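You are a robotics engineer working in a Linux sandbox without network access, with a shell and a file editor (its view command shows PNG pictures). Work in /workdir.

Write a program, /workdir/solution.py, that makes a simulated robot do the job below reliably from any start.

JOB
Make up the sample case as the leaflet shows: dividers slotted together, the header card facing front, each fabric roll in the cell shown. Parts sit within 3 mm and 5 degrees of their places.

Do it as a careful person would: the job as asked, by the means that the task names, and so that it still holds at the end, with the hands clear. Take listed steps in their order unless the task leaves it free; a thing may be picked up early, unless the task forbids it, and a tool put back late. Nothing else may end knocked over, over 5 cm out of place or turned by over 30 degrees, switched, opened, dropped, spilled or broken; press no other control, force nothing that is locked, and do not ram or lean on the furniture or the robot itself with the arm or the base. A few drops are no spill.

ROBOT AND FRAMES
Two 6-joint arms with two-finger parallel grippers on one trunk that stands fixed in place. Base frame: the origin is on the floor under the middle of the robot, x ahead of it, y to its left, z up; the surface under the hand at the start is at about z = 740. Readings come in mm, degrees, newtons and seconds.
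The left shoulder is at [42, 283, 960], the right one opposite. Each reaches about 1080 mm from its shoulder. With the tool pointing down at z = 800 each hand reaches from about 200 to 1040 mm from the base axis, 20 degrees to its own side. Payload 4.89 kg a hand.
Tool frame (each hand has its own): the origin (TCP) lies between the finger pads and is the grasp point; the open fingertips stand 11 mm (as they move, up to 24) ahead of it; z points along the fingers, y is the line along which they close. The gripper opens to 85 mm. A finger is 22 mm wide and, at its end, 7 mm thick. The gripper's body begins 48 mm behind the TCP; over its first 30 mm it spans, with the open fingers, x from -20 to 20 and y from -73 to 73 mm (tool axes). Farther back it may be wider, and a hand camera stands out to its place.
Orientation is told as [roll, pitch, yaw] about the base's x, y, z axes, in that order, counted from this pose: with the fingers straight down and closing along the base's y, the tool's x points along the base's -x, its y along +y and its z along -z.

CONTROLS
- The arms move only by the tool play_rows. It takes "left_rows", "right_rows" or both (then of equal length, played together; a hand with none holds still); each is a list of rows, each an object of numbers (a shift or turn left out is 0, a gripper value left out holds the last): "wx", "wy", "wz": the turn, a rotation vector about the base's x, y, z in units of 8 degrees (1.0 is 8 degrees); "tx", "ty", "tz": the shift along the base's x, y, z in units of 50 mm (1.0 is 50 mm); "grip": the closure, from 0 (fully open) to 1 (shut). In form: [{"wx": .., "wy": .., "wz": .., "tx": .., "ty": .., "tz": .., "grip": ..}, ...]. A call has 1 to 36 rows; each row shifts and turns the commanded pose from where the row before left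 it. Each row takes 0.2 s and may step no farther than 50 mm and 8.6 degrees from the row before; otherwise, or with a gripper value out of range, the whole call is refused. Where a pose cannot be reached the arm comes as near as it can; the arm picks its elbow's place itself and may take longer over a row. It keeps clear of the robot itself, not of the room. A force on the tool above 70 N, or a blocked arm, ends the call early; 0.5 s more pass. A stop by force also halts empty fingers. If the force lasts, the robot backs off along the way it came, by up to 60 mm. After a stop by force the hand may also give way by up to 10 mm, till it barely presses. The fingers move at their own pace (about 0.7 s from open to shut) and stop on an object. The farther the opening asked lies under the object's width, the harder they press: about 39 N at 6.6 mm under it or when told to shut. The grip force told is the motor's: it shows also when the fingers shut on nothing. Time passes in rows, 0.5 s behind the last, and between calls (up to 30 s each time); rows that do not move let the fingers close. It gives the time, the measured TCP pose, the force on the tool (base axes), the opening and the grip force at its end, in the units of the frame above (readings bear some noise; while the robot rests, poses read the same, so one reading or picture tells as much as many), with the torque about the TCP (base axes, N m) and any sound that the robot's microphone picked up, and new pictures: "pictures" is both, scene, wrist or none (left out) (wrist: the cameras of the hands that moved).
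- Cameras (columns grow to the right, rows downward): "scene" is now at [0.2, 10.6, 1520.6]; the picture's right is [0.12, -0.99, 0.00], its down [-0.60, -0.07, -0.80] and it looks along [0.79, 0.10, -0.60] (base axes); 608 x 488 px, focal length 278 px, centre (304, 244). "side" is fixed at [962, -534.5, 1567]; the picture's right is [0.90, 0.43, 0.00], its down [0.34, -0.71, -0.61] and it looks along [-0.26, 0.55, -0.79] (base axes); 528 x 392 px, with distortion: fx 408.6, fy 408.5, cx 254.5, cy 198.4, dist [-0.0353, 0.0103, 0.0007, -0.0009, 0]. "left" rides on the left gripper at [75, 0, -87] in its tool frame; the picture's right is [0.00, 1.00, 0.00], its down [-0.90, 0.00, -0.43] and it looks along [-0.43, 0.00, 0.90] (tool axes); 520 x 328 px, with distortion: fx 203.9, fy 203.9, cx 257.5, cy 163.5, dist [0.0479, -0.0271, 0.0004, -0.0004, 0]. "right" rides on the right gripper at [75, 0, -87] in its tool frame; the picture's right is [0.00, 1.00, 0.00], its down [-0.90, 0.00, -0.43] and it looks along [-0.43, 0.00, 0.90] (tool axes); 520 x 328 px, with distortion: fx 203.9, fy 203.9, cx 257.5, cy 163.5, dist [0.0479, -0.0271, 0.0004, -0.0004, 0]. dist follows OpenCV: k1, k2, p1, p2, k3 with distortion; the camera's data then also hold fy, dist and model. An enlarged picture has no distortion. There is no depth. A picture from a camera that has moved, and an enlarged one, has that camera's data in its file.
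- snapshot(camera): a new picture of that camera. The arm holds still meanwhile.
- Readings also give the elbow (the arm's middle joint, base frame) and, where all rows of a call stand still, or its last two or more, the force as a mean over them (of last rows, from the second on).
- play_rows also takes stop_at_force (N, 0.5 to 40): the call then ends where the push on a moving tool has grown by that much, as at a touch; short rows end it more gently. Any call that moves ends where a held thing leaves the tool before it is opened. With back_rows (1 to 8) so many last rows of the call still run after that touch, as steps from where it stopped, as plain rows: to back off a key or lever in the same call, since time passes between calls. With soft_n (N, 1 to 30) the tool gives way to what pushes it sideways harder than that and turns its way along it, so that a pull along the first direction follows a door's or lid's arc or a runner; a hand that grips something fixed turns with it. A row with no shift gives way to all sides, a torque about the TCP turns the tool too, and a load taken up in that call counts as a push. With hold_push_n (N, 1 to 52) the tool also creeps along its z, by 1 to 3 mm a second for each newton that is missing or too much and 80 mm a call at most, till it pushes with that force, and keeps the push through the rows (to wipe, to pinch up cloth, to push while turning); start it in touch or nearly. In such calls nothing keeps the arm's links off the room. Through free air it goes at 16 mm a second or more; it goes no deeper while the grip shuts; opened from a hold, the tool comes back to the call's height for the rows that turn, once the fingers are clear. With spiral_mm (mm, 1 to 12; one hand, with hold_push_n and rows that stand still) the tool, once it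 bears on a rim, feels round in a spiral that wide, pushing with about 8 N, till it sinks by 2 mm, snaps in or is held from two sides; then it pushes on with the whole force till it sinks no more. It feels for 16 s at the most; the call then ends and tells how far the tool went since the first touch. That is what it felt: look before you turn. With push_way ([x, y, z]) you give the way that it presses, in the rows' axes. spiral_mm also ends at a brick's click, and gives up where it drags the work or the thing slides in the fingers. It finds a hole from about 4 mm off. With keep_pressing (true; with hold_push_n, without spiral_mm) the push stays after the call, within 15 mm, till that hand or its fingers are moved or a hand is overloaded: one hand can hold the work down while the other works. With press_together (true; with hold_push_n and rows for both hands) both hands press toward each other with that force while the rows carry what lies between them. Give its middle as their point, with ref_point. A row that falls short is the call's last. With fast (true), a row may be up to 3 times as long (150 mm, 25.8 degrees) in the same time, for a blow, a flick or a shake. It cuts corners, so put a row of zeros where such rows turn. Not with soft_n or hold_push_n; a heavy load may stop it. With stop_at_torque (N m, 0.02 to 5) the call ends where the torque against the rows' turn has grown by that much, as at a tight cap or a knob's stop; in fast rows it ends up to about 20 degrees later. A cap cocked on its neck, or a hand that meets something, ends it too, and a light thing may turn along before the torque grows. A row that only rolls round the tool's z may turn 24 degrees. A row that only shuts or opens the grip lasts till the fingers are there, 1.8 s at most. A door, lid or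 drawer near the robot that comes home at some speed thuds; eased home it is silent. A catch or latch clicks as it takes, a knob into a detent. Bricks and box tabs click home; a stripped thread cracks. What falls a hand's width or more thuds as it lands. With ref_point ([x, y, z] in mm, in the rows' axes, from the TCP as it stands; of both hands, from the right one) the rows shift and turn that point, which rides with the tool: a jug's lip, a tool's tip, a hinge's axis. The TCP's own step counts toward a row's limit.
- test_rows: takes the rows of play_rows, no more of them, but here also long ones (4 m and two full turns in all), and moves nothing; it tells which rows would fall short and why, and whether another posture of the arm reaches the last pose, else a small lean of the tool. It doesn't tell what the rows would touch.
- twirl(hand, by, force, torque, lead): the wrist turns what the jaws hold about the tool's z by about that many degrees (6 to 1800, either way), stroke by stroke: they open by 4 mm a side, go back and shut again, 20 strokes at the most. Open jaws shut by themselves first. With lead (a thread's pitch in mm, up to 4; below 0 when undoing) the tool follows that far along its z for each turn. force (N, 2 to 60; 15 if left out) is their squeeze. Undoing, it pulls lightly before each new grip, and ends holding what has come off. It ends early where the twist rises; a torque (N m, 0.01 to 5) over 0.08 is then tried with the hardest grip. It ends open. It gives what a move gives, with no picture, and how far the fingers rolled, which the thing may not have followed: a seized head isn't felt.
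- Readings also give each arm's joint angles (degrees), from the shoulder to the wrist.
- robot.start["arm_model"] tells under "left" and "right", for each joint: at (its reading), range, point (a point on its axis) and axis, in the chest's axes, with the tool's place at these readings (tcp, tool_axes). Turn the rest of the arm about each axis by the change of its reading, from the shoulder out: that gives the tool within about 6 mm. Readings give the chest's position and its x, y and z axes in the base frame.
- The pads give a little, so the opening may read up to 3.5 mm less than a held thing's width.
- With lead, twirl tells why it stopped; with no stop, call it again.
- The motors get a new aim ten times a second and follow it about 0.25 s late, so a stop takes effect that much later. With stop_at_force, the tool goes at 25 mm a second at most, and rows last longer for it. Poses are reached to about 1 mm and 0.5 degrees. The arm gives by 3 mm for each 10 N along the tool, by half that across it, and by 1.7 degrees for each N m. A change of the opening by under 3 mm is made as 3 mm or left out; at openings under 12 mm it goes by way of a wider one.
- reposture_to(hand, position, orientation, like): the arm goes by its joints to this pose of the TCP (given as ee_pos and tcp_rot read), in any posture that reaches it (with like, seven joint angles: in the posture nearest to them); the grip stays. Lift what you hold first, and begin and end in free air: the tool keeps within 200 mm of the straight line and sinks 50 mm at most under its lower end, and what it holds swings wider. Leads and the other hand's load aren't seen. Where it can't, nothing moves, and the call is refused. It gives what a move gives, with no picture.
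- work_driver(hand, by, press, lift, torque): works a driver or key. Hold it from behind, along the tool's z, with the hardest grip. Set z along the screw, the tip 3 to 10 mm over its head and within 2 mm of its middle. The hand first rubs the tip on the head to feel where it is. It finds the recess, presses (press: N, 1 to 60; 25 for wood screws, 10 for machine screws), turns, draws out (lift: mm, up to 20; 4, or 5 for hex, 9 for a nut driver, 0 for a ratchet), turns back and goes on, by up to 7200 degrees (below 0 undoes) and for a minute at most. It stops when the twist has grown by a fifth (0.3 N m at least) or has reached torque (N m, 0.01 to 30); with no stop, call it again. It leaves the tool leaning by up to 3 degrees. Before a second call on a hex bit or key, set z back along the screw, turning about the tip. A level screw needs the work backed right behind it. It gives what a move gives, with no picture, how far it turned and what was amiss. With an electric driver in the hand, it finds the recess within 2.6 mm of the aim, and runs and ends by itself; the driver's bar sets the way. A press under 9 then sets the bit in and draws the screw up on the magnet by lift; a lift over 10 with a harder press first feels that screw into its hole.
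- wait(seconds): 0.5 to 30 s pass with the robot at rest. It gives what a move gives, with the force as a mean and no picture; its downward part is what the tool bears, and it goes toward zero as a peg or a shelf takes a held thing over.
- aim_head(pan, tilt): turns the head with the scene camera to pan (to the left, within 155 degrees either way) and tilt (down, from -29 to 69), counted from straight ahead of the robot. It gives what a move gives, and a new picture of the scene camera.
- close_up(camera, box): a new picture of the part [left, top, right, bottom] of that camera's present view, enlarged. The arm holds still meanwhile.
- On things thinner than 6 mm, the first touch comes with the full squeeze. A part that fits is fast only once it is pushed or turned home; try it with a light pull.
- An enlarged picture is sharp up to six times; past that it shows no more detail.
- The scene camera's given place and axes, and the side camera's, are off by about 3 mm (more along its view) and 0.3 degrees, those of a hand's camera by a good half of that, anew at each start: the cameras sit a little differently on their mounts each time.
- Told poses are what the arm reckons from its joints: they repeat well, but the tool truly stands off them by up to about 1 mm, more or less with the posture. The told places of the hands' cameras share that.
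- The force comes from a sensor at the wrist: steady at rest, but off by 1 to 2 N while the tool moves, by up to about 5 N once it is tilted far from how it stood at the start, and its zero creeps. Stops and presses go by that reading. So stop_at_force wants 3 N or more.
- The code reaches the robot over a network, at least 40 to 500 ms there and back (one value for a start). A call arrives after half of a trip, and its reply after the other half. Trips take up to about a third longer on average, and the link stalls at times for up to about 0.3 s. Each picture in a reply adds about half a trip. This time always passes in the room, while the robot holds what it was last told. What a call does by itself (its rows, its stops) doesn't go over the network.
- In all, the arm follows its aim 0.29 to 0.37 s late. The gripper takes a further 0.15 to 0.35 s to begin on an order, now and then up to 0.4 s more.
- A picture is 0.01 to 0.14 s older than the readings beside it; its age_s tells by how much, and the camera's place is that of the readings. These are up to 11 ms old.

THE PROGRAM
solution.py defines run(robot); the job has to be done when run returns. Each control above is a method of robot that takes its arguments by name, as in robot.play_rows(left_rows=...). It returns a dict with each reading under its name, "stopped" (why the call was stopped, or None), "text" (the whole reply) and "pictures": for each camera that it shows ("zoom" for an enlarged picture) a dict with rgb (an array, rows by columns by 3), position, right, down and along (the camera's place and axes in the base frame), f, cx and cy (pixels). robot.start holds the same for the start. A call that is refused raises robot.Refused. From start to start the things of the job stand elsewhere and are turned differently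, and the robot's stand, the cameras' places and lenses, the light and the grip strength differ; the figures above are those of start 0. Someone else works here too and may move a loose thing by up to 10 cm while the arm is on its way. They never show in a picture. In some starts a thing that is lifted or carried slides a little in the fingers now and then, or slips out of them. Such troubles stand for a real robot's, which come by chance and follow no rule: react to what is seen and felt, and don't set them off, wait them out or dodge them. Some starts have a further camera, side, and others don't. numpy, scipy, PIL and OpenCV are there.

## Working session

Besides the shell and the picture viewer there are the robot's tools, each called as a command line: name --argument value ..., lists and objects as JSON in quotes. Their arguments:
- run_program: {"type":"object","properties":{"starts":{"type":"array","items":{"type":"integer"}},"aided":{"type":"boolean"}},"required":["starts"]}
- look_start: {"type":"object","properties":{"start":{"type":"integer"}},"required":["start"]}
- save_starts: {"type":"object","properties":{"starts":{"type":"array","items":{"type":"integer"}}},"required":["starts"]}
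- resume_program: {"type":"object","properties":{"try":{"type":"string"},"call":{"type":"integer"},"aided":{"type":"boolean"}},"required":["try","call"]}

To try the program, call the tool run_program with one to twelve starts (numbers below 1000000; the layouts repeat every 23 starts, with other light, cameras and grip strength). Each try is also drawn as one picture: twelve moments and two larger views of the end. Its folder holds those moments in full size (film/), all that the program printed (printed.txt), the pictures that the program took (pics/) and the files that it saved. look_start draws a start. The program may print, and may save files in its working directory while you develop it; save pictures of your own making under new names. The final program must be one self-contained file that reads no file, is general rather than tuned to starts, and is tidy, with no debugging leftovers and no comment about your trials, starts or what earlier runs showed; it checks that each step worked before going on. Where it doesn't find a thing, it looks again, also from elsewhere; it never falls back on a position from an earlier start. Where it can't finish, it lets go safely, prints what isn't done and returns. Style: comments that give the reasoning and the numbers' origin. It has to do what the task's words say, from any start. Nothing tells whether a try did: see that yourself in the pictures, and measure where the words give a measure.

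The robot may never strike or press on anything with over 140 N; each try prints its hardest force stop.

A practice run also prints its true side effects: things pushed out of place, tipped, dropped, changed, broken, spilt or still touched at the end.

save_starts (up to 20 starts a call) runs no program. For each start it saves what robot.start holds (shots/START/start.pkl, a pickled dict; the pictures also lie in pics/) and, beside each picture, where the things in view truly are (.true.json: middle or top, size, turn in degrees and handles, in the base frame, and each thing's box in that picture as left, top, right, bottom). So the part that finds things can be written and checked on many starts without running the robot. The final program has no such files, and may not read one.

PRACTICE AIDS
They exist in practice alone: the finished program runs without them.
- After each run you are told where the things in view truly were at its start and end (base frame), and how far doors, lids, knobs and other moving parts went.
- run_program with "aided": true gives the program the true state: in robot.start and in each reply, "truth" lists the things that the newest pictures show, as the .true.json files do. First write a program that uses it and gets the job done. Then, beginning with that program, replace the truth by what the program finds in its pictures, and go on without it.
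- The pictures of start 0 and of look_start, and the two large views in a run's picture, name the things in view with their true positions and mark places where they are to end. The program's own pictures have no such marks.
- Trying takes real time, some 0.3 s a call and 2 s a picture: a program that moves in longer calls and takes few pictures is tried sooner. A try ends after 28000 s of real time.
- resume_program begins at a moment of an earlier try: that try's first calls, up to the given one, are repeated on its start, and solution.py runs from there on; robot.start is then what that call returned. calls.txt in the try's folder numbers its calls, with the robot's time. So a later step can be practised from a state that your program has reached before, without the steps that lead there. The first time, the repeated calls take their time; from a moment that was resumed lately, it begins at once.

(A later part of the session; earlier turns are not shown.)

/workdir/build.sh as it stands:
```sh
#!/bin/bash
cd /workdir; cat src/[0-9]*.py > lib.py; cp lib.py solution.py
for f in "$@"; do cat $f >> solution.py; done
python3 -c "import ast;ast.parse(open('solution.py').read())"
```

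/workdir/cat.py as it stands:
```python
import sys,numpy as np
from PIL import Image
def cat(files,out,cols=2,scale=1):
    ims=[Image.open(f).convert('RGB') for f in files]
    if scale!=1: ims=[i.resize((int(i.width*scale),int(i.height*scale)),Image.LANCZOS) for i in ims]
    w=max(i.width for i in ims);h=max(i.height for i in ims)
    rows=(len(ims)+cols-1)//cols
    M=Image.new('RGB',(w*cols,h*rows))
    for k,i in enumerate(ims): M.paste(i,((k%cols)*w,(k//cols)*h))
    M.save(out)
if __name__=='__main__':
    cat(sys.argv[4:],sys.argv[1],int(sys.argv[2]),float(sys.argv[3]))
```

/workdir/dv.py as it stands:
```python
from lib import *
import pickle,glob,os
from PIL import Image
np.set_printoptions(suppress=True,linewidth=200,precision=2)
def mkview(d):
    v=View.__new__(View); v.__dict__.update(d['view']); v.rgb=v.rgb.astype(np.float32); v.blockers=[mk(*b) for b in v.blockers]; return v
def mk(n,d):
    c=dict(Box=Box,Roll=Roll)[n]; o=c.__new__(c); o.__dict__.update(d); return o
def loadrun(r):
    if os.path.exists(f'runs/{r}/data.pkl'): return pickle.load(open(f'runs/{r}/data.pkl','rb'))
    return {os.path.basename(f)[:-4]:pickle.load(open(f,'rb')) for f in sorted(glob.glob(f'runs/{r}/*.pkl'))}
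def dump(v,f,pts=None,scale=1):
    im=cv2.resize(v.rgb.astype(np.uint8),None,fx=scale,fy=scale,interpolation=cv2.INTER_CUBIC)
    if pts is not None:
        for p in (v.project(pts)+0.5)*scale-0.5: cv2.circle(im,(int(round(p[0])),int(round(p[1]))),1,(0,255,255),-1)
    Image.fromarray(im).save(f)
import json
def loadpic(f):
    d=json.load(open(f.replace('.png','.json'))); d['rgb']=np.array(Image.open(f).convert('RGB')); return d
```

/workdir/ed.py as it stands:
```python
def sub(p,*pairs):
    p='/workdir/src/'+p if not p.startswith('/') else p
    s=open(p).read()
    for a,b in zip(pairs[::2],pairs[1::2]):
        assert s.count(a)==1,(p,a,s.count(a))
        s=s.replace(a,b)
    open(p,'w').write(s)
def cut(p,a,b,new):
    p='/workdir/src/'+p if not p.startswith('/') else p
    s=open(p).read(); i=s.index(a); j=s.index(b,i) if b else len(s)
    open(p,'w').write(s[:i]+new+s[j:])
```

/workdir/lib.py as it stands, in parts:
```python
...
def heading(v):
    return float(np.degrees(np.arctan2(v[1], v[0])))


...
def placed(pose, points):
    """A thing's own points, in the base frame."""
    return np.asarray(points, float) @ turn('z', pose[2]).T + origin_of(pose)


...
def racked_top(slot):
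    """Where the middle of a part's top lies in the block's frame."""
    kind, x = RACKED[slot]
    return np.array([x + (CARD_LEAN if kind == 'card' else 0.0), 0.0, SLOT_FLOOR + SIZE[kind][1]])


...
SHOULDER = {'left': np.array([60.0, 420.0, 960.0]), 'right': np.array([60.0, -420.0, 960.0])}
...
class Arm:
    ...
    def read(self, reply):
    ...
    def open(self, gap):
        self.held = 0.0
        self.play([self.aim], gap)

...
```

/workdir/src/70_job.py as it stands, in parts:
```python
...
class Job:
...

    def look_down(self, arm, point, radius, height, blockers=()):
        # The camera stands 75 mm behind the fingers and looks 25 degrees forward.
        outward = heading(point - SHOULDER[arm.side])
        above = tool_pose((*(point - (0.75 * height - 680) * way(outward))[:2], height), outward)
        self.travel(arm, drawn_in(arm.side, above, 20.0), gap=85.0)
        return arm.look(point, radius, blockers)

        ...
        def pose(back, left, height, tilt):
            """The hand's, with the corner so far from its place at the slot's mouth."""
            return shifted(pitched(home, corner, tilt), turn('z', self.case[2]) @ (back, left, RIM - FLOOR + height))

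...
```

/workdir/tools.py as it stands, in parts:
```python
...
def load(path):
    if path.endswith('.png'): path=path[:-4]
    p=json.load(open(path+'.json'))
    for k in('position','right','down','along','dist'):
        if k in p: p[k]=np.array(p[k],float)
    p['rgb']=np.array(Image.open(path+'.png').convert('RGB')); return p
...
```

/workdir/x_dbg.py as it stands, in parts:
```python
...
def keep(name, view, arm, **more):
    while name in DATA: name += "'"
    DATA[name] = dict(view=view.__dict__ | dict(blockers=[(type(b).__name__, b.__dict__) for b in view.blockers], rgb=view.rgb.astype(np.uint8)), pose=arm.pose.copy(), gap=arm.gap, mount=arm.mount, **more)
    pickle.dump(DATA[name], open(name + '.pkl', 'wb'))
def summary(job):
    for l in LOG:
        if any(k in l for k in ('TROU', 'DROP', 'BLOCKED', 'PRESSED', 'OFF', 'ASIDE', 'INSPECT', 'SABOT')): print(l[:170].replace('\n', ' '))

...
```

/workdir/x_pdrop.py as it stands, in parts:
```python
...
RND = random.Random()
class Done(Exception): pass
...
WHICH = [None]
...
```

View /workdir/v/a.png

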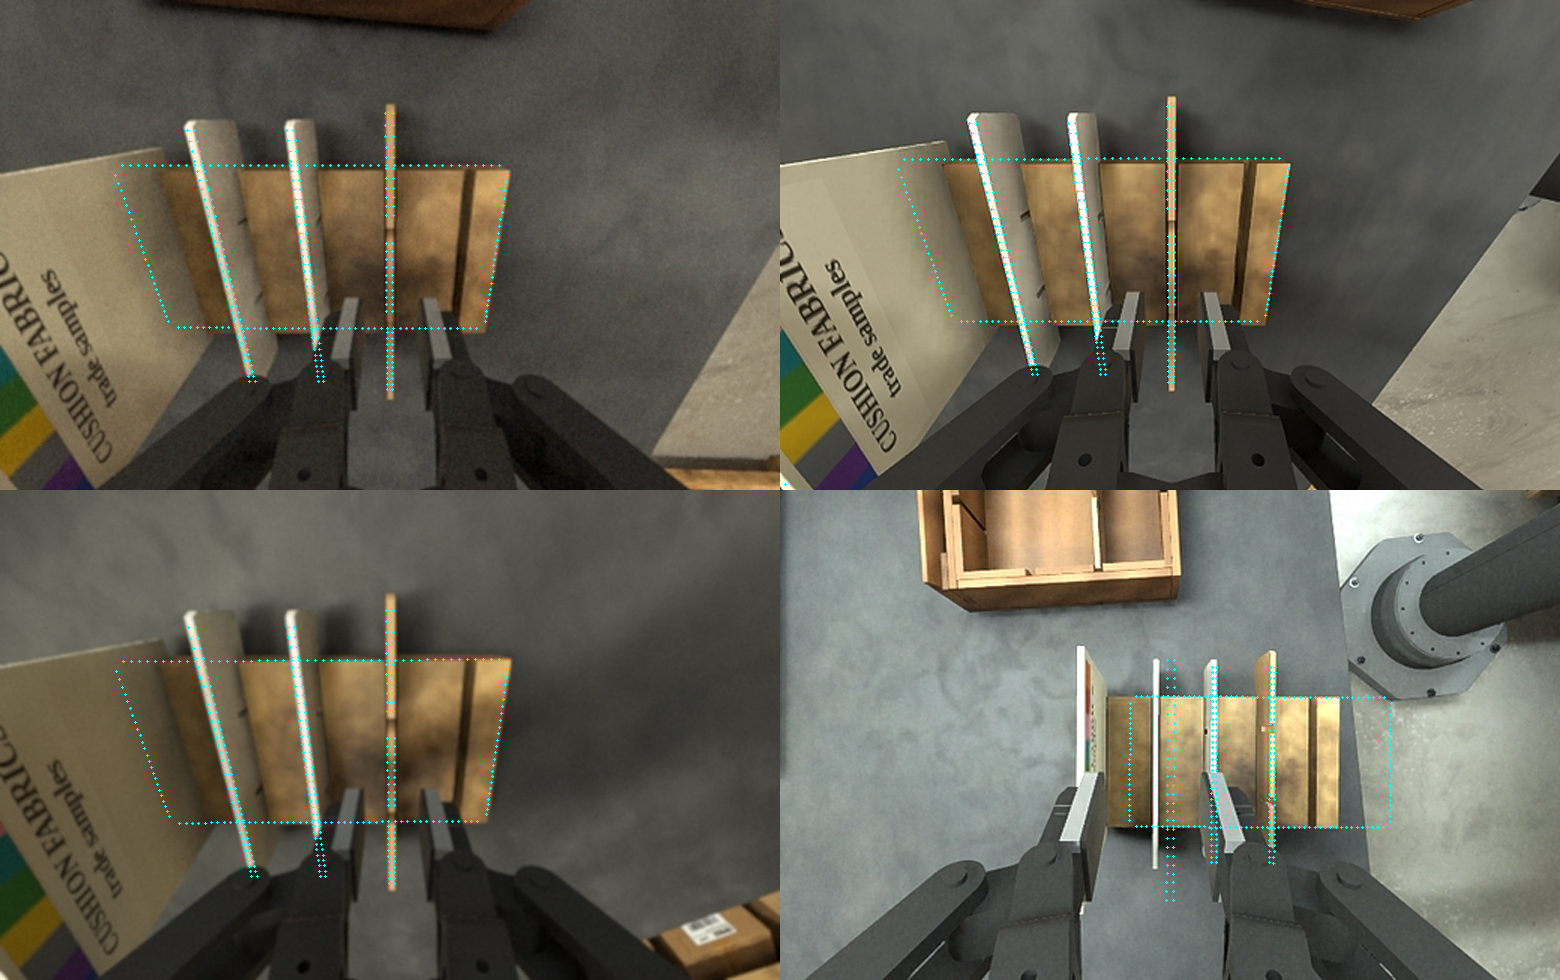

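```bash
cd /workdir; for d in runs/0{15,16,17,18,19,20,21,23,24,25,26}_*; do if [ -f $d/log.txt ]; then s=$(grep -c SABOT $d/log.txt); n=$(grep -c '^DROP' $d/log.txt); echo "$d sab=$s drops=$n $(grep '^DROP' $d/log.txt | cut -c1-130 | tr '\n' '|') $(grep CHECK $d/log.txt | cut -c1-16)"; fi; done | awk '{ if ($3!="drops=0") print; else n++ } END {print n, "without"}'; ls -d runs/* | sed 's/_start.*//' | uniq -c
```

```text
runs/017_start52 sab=3 drops=2 DROP left [892.8 133.1 903.2  -0.1  25.   65.8] from [892.7 133.1 878.7] 1.7 stopped in row 3 (left hand): the held thing left the|DROP left [840.4 125.4 937.5   0.   -0.2  62.5] from [851.8 139.8 795.7] 3.0 stopped in row 4 (left hand): the held thing left the| 
runs/017_start53 sab=0 drops=1 DROP left [824.5 131.7 871.3   0.1   0.1  90.8] from [833.3 199.7 795. ] 3.2 stopped in row 5 (left hand): the held thing left the| 
runs/024_start73 sab=0 drops=2 DROP left [807.   82.7 871.9   0.2  -0.1 100.9] from [772.6 181.2 795.4] 3.5 stopped in row 5 (left hand): the held thing left the|DROP left [846.6 -18.9 810.3   0.    0.2  96.5] from [773.5 181.6 796. ] 17.6 stopped in row 10 (left hand): the force on the tool| CHECK 012345678 
runs/024_start87 sab=0 drops=1 DROP right [722.   74.2 905.1   0.1 -27.3  49.9] from [628.7  78.8 814.9] 3.0 stopped in row 5 (right hand): the held thing left t| CHECK 012345678 
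runs/024_start90 sab=0 drops=2 DROP left [712.1 382.  819.7   0.1   0.1  69.2] from [712.2 382.  795. ] 1.3 None None|DROP left [827.9 310.  871.7   0.1  -0.4  56.6] from [826.8 343.8 795.3] 2.8 stopped in row 4 (left hand): the held thing left the| CHECK 012345678 
runs/025_start96 sab=0 drops=1 DROP left [846.9 184.3 872.4   0.1  -0.2  95.8] from [850.1 208.3 795.4] 3.0 stopped in row 4 (left hand): the held thing left the| CHECK 012345678 
runs/025_start97 sab=0 drops=1 DROP right [ 905.3 -173.2  899.     0.2  -27.8   16.6] from [ 906.7 -177.1  814.3] 2.2 stopped in row 3 (right hand): the held thi| CHECK 012345678 
runs/025_start98 sab=0 drops=1 DROP left [768.2 -63.6 861.7  -0.3  -0.1 115.4] from [743.9 188.6 796.2] 4.2 stopped in row 10 (left hand): the held thing left th| CHECK 528282885 
runs/026_start103 sab=0 drops=1 DROP left [682.3 207.7 871.6   0.1  -0.2  76.1] from [668.4 251.9 795.3] 3.6 stopped in row 5 (left hand): the held thing left the| CHECK 012345678 
runs/026_start105 sab=0 drops=1 DROP right [852.4 -85.5 905.3   0.  -27.6  30. ] from [ 853.3 -232.2  814.9] 3.3 stopped in row 7 (right hand): the held thing lef| CHECK 012345678 
runs/026_start110 sab=0 drops=1 DROP right [656.2 -28.1 901.8   0.2 -27.6  38.6] from [625.  -62.  813.8] 2.6 stopped in row 4 (right hand): the held thing left t| CHECK 012345678 
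55 without
      1 runs/003
      1 runs/004
      1 runs/005
      1 runs/006
      8 runs/007
      2 runs/008
      2 runs/009
      6 runs/010
     10 runs/011
      3 runs/012
      8 runs/013
      4 runs/014
      6 runs/015
      4 runs/016
      6 runs/017
      1 runs/018
      1 runs/019
      1 runs/020
      1 runs/021
     12 runs/022
     12 runs/023
     12 runs/024
     12 runs/025
     12 runs/026
```

```bash
cd /workdir; cat x_pdrop.py x_pshots.py; cat src/40_rolls.py
```

```text
# practice only: lets a flat part go during its carry, takes pictures and ends
import random
RND = random.Random()
class Done(Exception): pass
_travel = Job.travel
WHICH = [None]
def _t(self, arm, goal, gap=None):
    if WHICH[0] is None: WHICH[0] = RND.choice(CHOICES)
    if arm.held == THICK and len(self.fitted) == WHICH[0] and arm.pose[1] > self.case[1] + 60 and not getattr(self, 'dropped', 0):
        self.dropped = 1
        play = arm.play
        def p(poses, gap=None, **o):
            first = next(i for i, q in enumerate(poses) if np.linalg.norm((q - arm.aim)[:2]) > 5)
            fuse = max(0, first + min(RND.randrange(-2, 5), RND.randrange(-1, 5), len(poses) - first - 3))
            rows = []
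            for i, pose in enumerate(poses[:fuse + 5]):
                spin = Rotation.from_matrix(tool_axes(pose) @ tool_axes(arm.aim).T).as_rotvec(degrees=True)
                row = dict(zip(('tx', 'ty', 'tz', 'wx', 'wy', 'wz'), [*(pose - arm.aim)[:3] / 50, *spin / 8]))
                if i >= fuse: row['grip'] = 1 - 17 / 85
                rows.append({a: float(b) for a, b in row.items()}); arm.aim = pose
            reply = self.robot.play_rows(left_rows=rows); arm.read(reply)
            if reply['stopped']: arm.aim = arm.pose.copy()
            arm.read(self.robot.wait(seconds=0.8)); arm.held = 0.0
            del arm.play
            say('SABOTAGE', WHICH[0], fuse - first, arm.pose)
            raise Trouble('let go')
        arm.play = p
    return _travel(self, arm, goal, gap)
Job.travel = _t
CHOICES = (0, 0, 1, 1, 3, 4, 2)
_survey = Job.survey
def _s(self):
    if not getattr(self, 'dropped', 0): return _survey(self)
    say('CALL', self.robot.n, 'survey')
    pickle.dump(plain({k: v for k, v in self.__dict__.items() if k != 'robot'}), open(f'state{self.robot.n}.sav', 'wb'))
    kind = SEATS[len(self.fitted)][0]
    p = self.left.pose[:3] * (1, 1, 0) + 760 * UP
    for a in (self.left, self.right): self.park(a)
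    truth = self.robot.snapshot(camera='scene')['truth']
    truth = truth['things'] if isinstance(truth, dict) else truth
    name = dict(long='long divider', cross='cross divider', card='header card')[kind]
    t = max([t for t in truth if t['name'] == name], key=lambda t: t['tilt'])
    print(WHICH, t)
    more = dict(truth=t, case=self.case, block=self.block, racked=self.racked, fitted=self.fitted, kind=kind, near=p)
    keep('head', next(self.vantages(p, 220)), self.left, **more)
    keep('high', self.look_down(self.left, p, 200, 1080.0), self.left, **more)
    keep('low', self.look_down(self.left, np.array(t['centre']), 120, 960.0), self.left, **more)
    raise Done()
Job.survey = _s
_run2 = run
def run(robot):
    try: _run2(robot)
    except Done: summary(None)


# ---------------------------------------------------------------- the rolls

def disc(radius, step):
    ticks = np.arange(-radius, radius + step / 2, step)
    xy = np.stack(np.meshgrid(ticks, ticks), -1).reshape(-1, 2)
    return xy[np.linalg.norm(xy, axis=1) <= radius]


def arc(z, degrees, radius=ROLL_R):
    """A level arc round the z axis; its inward side is the middle."""
    a = np.radians(np.asarray(degrees, float))
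    out = np.stack([np.cos(a), np.sin(a), 0 * a], -1)
    return Edges(radius * out + z * UP, np.cross(UP, out), -out)


def colour_step(profiles):
    """How fast the colour changes along each profile, whichever way."""
    change = np.gradient(profiles, axis=1) / (profiles.mean((1, 2), keepdims=True) + 30)
    return np.linalg.norm(change - 0.5 * change.mean(-1, keepdims=True), axis=-1)


def ring_score(image, seen, radius):
    """How clearly a circle of this radius (in pixels) shows round each pixel."""
    image = cv2.GaussianBlur(np.log(image + 20), (0, 0), 1.0)
    image = image - 0.4 * image.mean(-1, keepdims=True)
    gx, gy = (cv2.Sobel(image, cv2.CV_32F, *d) / 8 for d in ((1, 0), (0, 1)))
    # With the angle doubled, an edge counts the same whichever side is brighter.
    level = (gx * gx + gy * gy).sum(-1) + 0.02 ** 2
    twice = [(gx * gx - gy * gy).sum(-1) / level * seen, 2 * (gx * gy).sum(-1) / level * seen]
    ring = arc(0.0, np.arange(0.0, 360.0, 3.0), radius).points[:, :2]
    angle = 2 * np.arctan2(ring[:, 1], ring[:, 0])
    return sum(correlate(t, stamp(ring, w / len(ring))) for t, w in zip(twice, (np.cos(angle), np.sin(angle))))


def spot_rolls(view, middle, half, foot=TABLE):
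    """Rolls near `middle` that may stand at the height `foot`, as a circle of their
    size shows where their tops would be; each with how clearly it shows."""
    plan = Plan(middle, half + ROLL_R + 6, 1.25)
    score = ring_score(*plan.draw(view, foot + ROLL_H), ROLL_R / plan.step)
    score[np.abs(plan.xy - middle[:2]).max(-1) > half] = -1
    return [(Roll.standing(plan.xy[i, j], foot), float(score[i, j])) for i, j in plan.peaks(score, 24, 24.0)]


def roll_colour(view, roll):
    """A standing roll's colour, as bright as its top, or black if that is hidden.  The
    light drives a yellow or pink top toward white, so the tint is taken from the
    shaded side, where that shows."""
    top = roll.top + disc(ROLL_R - 5, 2.5) @ np.eye(3)[:2]
    if view.shows(top).mean() < 0.4:
        return np.zeros(3)
    colour, toward = np.median(view.colours(top[view.shows(top)]), 0), unit(view.eye - roll.top)
    side = np.vstack([arc(-depth, heading(toward) + np.arange(-45, 46, 5)).points for depth in (5, 8, 11)])
    side = roll.top + side[view.shows(roll.top + side)]
    if toward[2] < 0.9 and len(side) > 20:
        shaded = np.median(view.colours(side), 0) + 1
        colour = shaded * colour.sum() / shaded.sum()
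    return view.balanced(colour)


def looks_like(view, roll, colour):
    """Whether a standing roll may have this colour.  From straight above only its top
    shows, whose tint is off by up to 0.3 even if the camera cuts no channel off at white."""
    seen = roll_colour(view, roll)
    white = np.maximum(view.balanced(254.0), seen)
    weakest = np.argmin(seen / white)
    return seen.any() and tint_distance(np.minimum(colour * seen[weakest] / colour[weakest], white), seen) < 0.35


def roll_edges(roll, eye, top_shows):
    """The edges of a roll that show from `eye`: the two sides, and the near halves
    of the band's edges and of both ends' rims, or all of the top's."""
    aside = roll.split(eye - roll.top)[1]
    half = np.degrees(np.arccos(ROLL_R / max(np.linalg.norm(aside), ROLL_R + 1)))
    near = np.linspace(-0.8, 0.8, 13) * half
    e = arc(-0.5, np.arange(0.0, 360.0, 10.0) if top_shows else near)     # the ends are rounded by 0.5 mm
    for depth, radius in ((BAND[0], BAND_R), (BAND[1], BAND_R), (ROLL_H - 0.5, ROLL_R)):
        e += arc(-depth, near, radius)
    for side in (1, -1):
        out = way(side * half)
        e += Edges.line((ROLL_R + 0.3) * out - 3 * UP, (ROLL_R + 0.3) * out - (ROLL_H - 3) * UP, -out)
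    return e.moved(roll.top, np.column_stack([unit(aside), np.cross(roll.axis, unit(aside)), roll.axis]))


def fit_roll(view, guess, height=0.5, tilt=0.1, reaches=(4.0, 2.5, 1.5, 1.0)):
    """The roll as the picture shows it, and the support for that.  `height` and
    `tilt` are how far the guess may be wrong in these."""
    toward = unit(view.eye - guess.top)
    axis = guess.axis * np.sign(guess.axis @ toward)
    across = np.linalg.svd(axis[None])[2][1:]

    def roll(value):
        return Roll(guess.middle + value[:3], unit(axis + np.radians(value[3:]) @ across))

    fit = Fit(view, lambda value: roll_edges(roll(value), view.eye, axis @ toward > 0.12), np.zeros(5),
              (8.0, 8.0, height, tilt, tilt), reaches, response=colour_step)
    return roll(fit.value), fit.good.sum() / max(fit.seen.sum(), 30)


def pattern_score(view, maps, middles, axis):
    """How well a roll with this axis matches the picture at each of `middles`: its
    fabric on the side and the end that face the camera, a paler band round its
    waist, and no such fabric just past its outline."""
    toward = unit(view.eye - middles[0])
    axis = axis * np.sign(axis @ toward)
    near = unit(toward - axis * (toward @ axis) + 1e-6)
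    across = np.cross(axis, near)
    lengthwise = np.cross(across, toward)
    girth = arc(0.0, (-55, -28, 0, 28, 55)).points[:, :2] @ (near, across)
    rings = np.vstack([girth + s * axis for s in (-4, 4, -14, 14, -28, 22, 30)])      # the first two on the band
    end = ROLL_H / 2 * axis + arc(0.0, np.arange(0, 360, 20), 14.0).points[:, :2] @ (near, across)
    extent = ROLL_H / 2 * abs(axis @ lengthwise) + ROLL_R * abs(near @ lengthwise) + 5
    past = [s * axis + side * (ROLL_R + 5) * across for s in (-28, -14, 14, 28) for side in (1, -1)]
    past += [side * extent * lengthwise + s * across for s in (-8, 8) for side in (1, -1)]
    values = view.pixels(view.project(middles[:, None] + np.vstack([rings, end, past])), maps)
    light = np.digitize(np.append(np.tile(girth[:, 2] / ROLL_R, 5), [axis[2]] * len(end)), (0.3, 0.75))
    fabric = values[:, 10 + np.arange(len(light)), light].mean(1)
    paler = np.clip((values[:, :10, 3] - values[:, 10:20, 3]) / 0.35, 0, 1).mean(1)
    return fabric * (1 + paler) - 0.5 * values[:, -len(past):, :3].max(-1).mean(1)


def find_fallen_roll(view, colour, middle, half, case):
    """Like fit_roll, for the roll with this colour that lies, leans or stands anyhow
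    within `half` of `middle`.  Patches of its colour outside the view's blockers
    give lines of sight, along which it is tried at every tilt."""
    image = view.balanced(cv2.GaussianBlur(view.rgb, (0, 0), float(1.5 / view.mm_per_pixel(middle))))
    # How like the fabric each pixel is in the light that a side, a slope and a top get; and how pale it is.
    maps = [np.exp(-(tint_distance(image, light * colour) / 0.17) ** 2
                   - (np.log(image.sum(-1) / (light * colour.sum()) + 0.01) / 0.35) ** 2)
            for light in (0.52, 0.76, 1.0)]
    maps = np.dstack(maps + [np.log(image.min(-1) + 12)]).astype(np.float32)
    plan = Plan(middle, half, 4.0)
    ground = plan.at(TABLE + 50)
    free = view.pixels(view.project(ground), maps * ~view.silhouette(view.blockers)[..., None])
    fabric, paper = (ndimage.gaussian_filter(1.0 * m * view.shows(ground), 3.5)
                     for m in (free[..., 2], free[..., 3] > np.log(165)))
    axes = [turn('z', yaw) @ turn('y', tilt) @ UP for tilt, step in ((0, 360), (25, 45), (48, 30), (70, 20), (90, 20))
            for yaw in range(0, 180 if tilt == 90 else 360, step)]
    guesses = []
    for i, j in plan.peaks(fabric * np.sqrt(paper + 0.02), 6, 50.0):
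        toward = unit(view.eye - ground[i, j])
        line = ground[i, j] + np.outer(np.array([-25.0, 0.0, 30.0]) / toward[2], toward)
        middles = (line[:, None] + disc(30.0, 5.0) @ np.linalg.svd(toward[None])[2][1:]).reshape(-1, 3)
        for axis in axes:
            score = pattern_score(view, maps, middles, axis)
            guesses.append((score.max(), Roll(middles[score.argmax()], axis)))
    view.blockers = view.blockers + case_boxes(case)
    fits = [(*fit_roll(view, roll, 25.0, 20.0, (8.0, 6.0, 4.0, 2.5, 1.5, 1.0)), score)
            for score, roll in sorted(guesses, key=lambda guess: -guess[0])[:8]]
    # Of a roll that has landed upright, above all in a cell, little but the top may show.
    upright = spot_rolls(view, case, CASE_Y, FLOOR) + spot_rolls(view, middle, half)
    fits += [(*fit_roll(view, roll), 1.0) for roll, score in upright
             if score > 0.6 and looks_like(view, roll, colour)]
    say('fallen', [(np.round(f[0].middle), round(f[1], 2), round(f[2], 2)) for f in fits[:2] + fits[8:]])
    return max(fits, key=lambda fit: fit[1] + 0.5 * fit[2])[:2]
```

```bash
cd /workdir; cat > t_x.py <<'E'
from dv import *
k=0
for r in sorted(glob.glob('runs/022_*')):
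    if not os.path.exists(r+'/low.pkl'): print(r,'none'); continue
    d=pickle.load(open(r+'/low.pkl','rb')); v=mkview(d); k+=1
    print(r,d['kind'],d['truth'],d['case'],d['block'])
    dump(v,f'v/p{k:02d}.png')
E
rm -f v/p??.png; python t_x.py;  python cat.py v/a.png 3 1 v/p??.png
```

```text
runs/022_start46 long {'name': 'long divider', 'centre': [701.0, 207.0, 761.0], 'size': [159.0, 3.0, 40.0], 'yaw': -57.0, 'tilt': 90, 'foot_top_z': [760.0, 763.0]} [789.17  -9.9  -10.53   0.3 ] [715.06 226.66  33.26]
runs/022_start47 cross {'name': 'cross divider', 'centre': [871.0, 242.0, 768.0], 'size': [147.0, 3.0, 40.0], 'yaw': -90.0, 'tilt': 0, 'foot_top_z': [748.0, 788.0]} [785.23  24.36   2.94  -0.01] [871.75 242.59   0.08]
runs/022_start48 long {'name': 'long divider', 'centre': [806.0, 361.0, 761.0], 'size': [159.0, 3.0, 40.0], 'yaw': -112.0, 'tilt': 90, 'foot_top_z': [760.0, 763.0]} [834.84 102.84  25.32   0.24] [828.35 357.97 -21.35]
runs/022_start49 long {'name': 'long divider', 'centre': [764.0, 396.0, 780.0], 'size': [159.0, 3.0, 40.0], 'yaw': -123.0, 'tilt': 13, 'foot_top_z': [760.0, 800.0]} [852.36 105.08  -0.46   0.  ] [814.6  396.63 -33.4 ]
runs/022_start50 card {'name': 'header card', 'centre': [910.0, 123.0, 789.0], 'size': [120.0, 3.0, 125.0], 'yaw': -71.0, 'tilt': 54, 'foot_top_z': [740.0, 839.0]} [824.15 -19.36   6.97   0.12] [852.41 202.71  14.62]
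runs/022_start51 long {'name': 'long divider', 'centre': [720.0, 239.0, 761.0], 'size': [159.0, 3.0, 40.0], 'yaw': -81.0, 'tilt': 90, 'foot_top_z': [760.0, 763.0]} [876.5   74.15  12.89   0.  ] [776.8  275.8    9.38]
runs/022_start55 long {'name': 'long divider', 'centre': [842.0, -8.0, 767.0], 'size': [159.0, 3.0, 40.0], 'yaw': -87.0, 'tilt': 0, 'foot_top_z': [747.0, 787.0]} [824.02  -9.65   3.71   0.3 ] [813.54 229.96 -31.34]
runs/022_start56 card {'name': 'header card', 'centre': [832.0, 205.0, 790.0], 'size': [120.0, 3.0, 125.0], 'yaw': 180.0, 'tilt': 90, 'foot_top_z': [788.0, 791.0]} [821.17  19.96  -0.85   0.06] [805.32 237.67   1.03]
runs/022_start57 long {'name': 'long divider', 'centre': [588.0, 242.0, 768.0], 'size': [159.0, 3.0, 40.0], 'yaw': -87.0, 'tilt': 0, 'foot_top_z': [748.0, 788.0]} [767.56  19.29  -7.26   0.  ] [667.93 245.87   3.08]
runs/022_start58 long {'name': 'long divider', 'centre': [765.0, 194.0, 768.0], 'size': [159.0, 3.0, 40.0], 'yaw': -103.0, 'tilt': 0, 'foot_top_z': [748.0, 788.0]} [808.81 -25.5    0.66   0.  ] [841.78 175.92 -12.95]
runs/022_start60 long {'name': 'long divider', 'centre': [823.0, 181.0, 799.0], 'size': [159.0, 3.0, 40.0], 'yaw': -91.0, 'tilt': 14, 'foot_top_z': [759.0, 838.0]} [851.71  62.48   5.65   0.  ] [862.41 269.06  -7.48]
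runs/022_start61 cross {'name': 'cross divider', 'centre': [796.0, 317.0, 768.0], 'size': [147.0, 3.0, 40.0], 'yaw': -87.0, 'tilt': 0, 'foot_top_z': [748.0, 788.0]} [795.93 112.68  -1.34  -0.14] [796.53 315.7    2.84]
```

View /workdir/v/a.png

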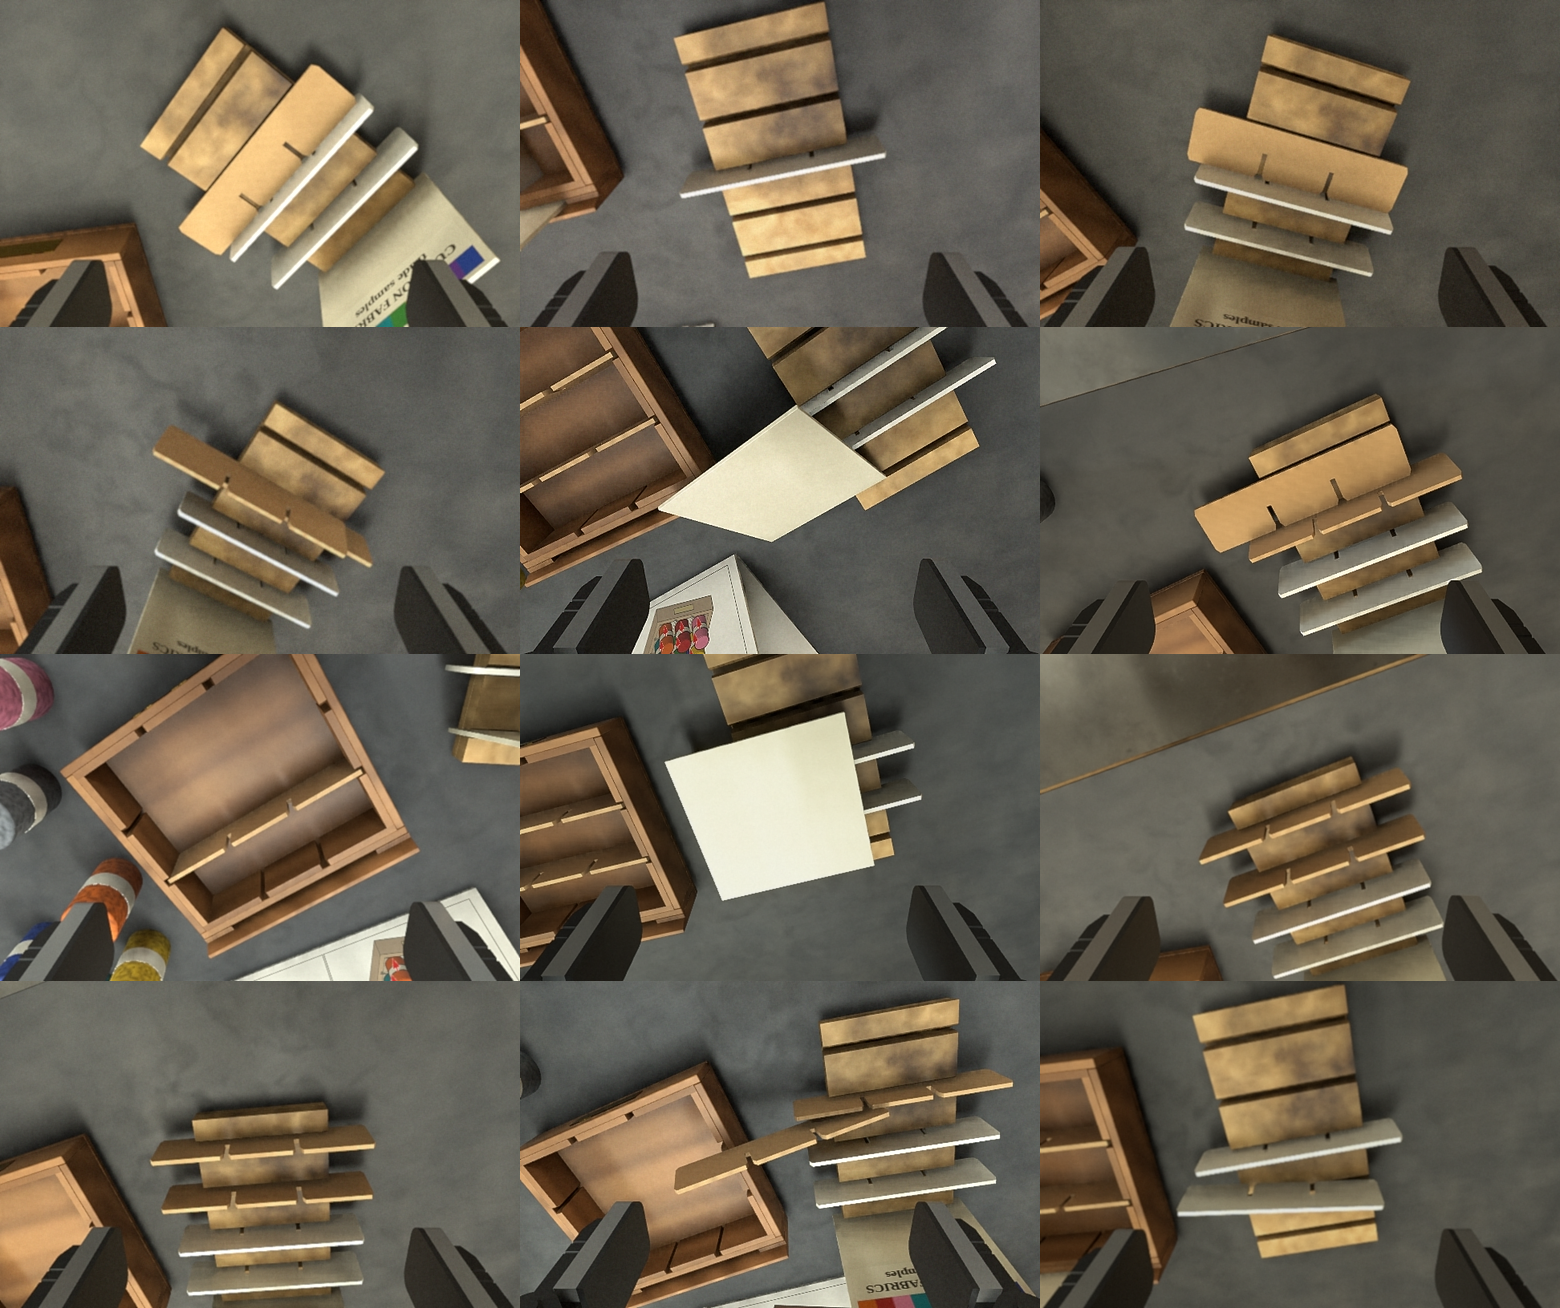

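```bash
cd /workdir
cat > t_x.py <<'E'
from dv import *
k=0
for r in sorted(glob.glob('runs/022_*')):
    if r[-2:] not in ('46','49','50','60','61','51'): continue
    for n in ('head','high'):
        d=pickle.load(open(r+f'/{n}.pkl','rb')); v=mkview(d); k+=1
        dump(v,f'v/p{k:02d}.png')
print(cv2.__version__, hasattr(cv2,'createLineSegmentDetector'))
E
rm -f v/p??.png; python t_x.py;  python cat.py v/a.png 4 0.75 v/p??.png
```

```text
4.12.0 True
```

View /workdir/v/a.png

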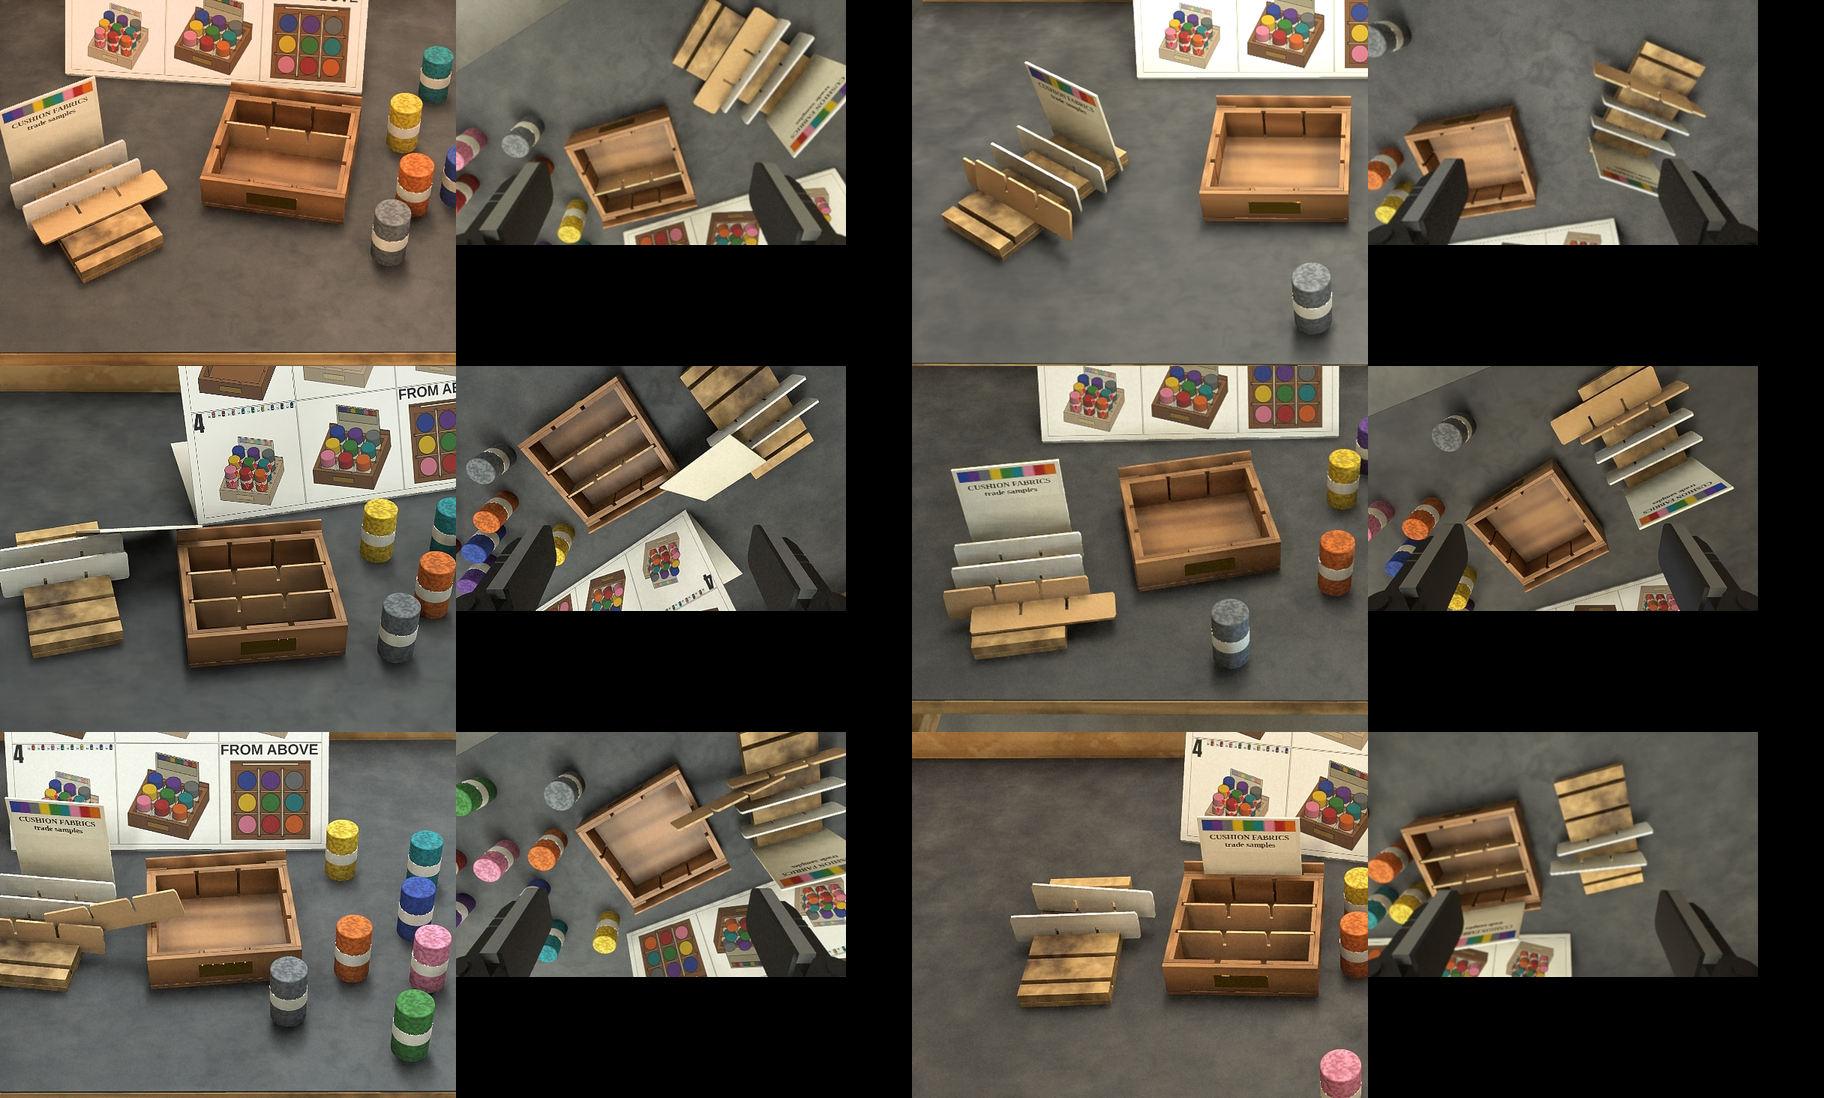

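```bash
cd /workdir; python - <<'E'
from ed import *
sub('70_job.py','''    def look_down(self, arm, point, radius, height, blockers=()):
        # The camera stands 75 mm behind the fingers and looks 25 degrees forward.
        outward = heading(point - SHOULDER[arm.side])
''','''    def look_down(self, arm, point, radius, height, blockers=(), turned=0.0):
        # The camera stands 75 mm behind the fingers and looks 25 degrees forward.
        outward = heading(point - SHOULDER[arm.side]) + turned
''')
E
cat > x_pshots.py <<'E'
CHOICES = (0, 0, 1, 1, 3, 3, 4, 4, 2)
_fit = Job.fit_part
def _f(self, seat, slot):
    if not getattr(self, 'dropped', 0): return _fit(self, seat, slot)
    kind = seat[0]
    stop, origin = self.stop_at, placed(self.block, racked_top(slot))
    near = np.append((stop + min(0.5, 50 / np.linalg.norm((origin - stop)[:2])) * (origin - stop))[:2], 770.0)
    truth = self.robot.snapshot(camera='scene')['truth']
    truth = truth['things'] if isinstance(truth, dict) else truth
    name = dict(long='long divider', cross='cross divider', card='header card')[kind]
    ts = [t for t in truth if t['name'] == name]
    print(WHICH, [(t['centre'], t['yaw'], t['tilt']) for t in ts])
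    more = dict(truth=ts, case=self.case, block=self.block, racked=self.racked, fitted=self.fitted, kind=kind, near=near, slot=slot)
    for k, turned in enumerate((-135.0, -45.0, 45.0, 135.0)):
        keep(f'side{k}', self.look_down(self.left, near, 170, 1000.0, (), turned), self.left, **more)
    raise Done()
Job.fit_part = _f
_run2 = run
def run(robot):
    try: _run2(robot)
    except Done: summary(None)
E
python - <<'E'
s=open('/workdir/x_pdrop.py').read()
s=s.replace("fuse = max(0, first + min(RND.randrange(-2, 5), RND.randrange(-1, 5), len(poses) - first - 3))","fuse = max(0, first + RND.randrange(-1, max(len(poses) - first - 2, 1)))")
s=s.replace("poses[:fuse + 5]","poses[:fuse + 4]").replace("            del arm.play\n","            del arm.play; self.stop_at = arm.pose[:3].copy()\n")
open('/workdir/x_pdrop.py','w').write(s)
E
./build.sh x_dbg.py x_pdrop.py x_pshots.py
```

```text
(no output)
```

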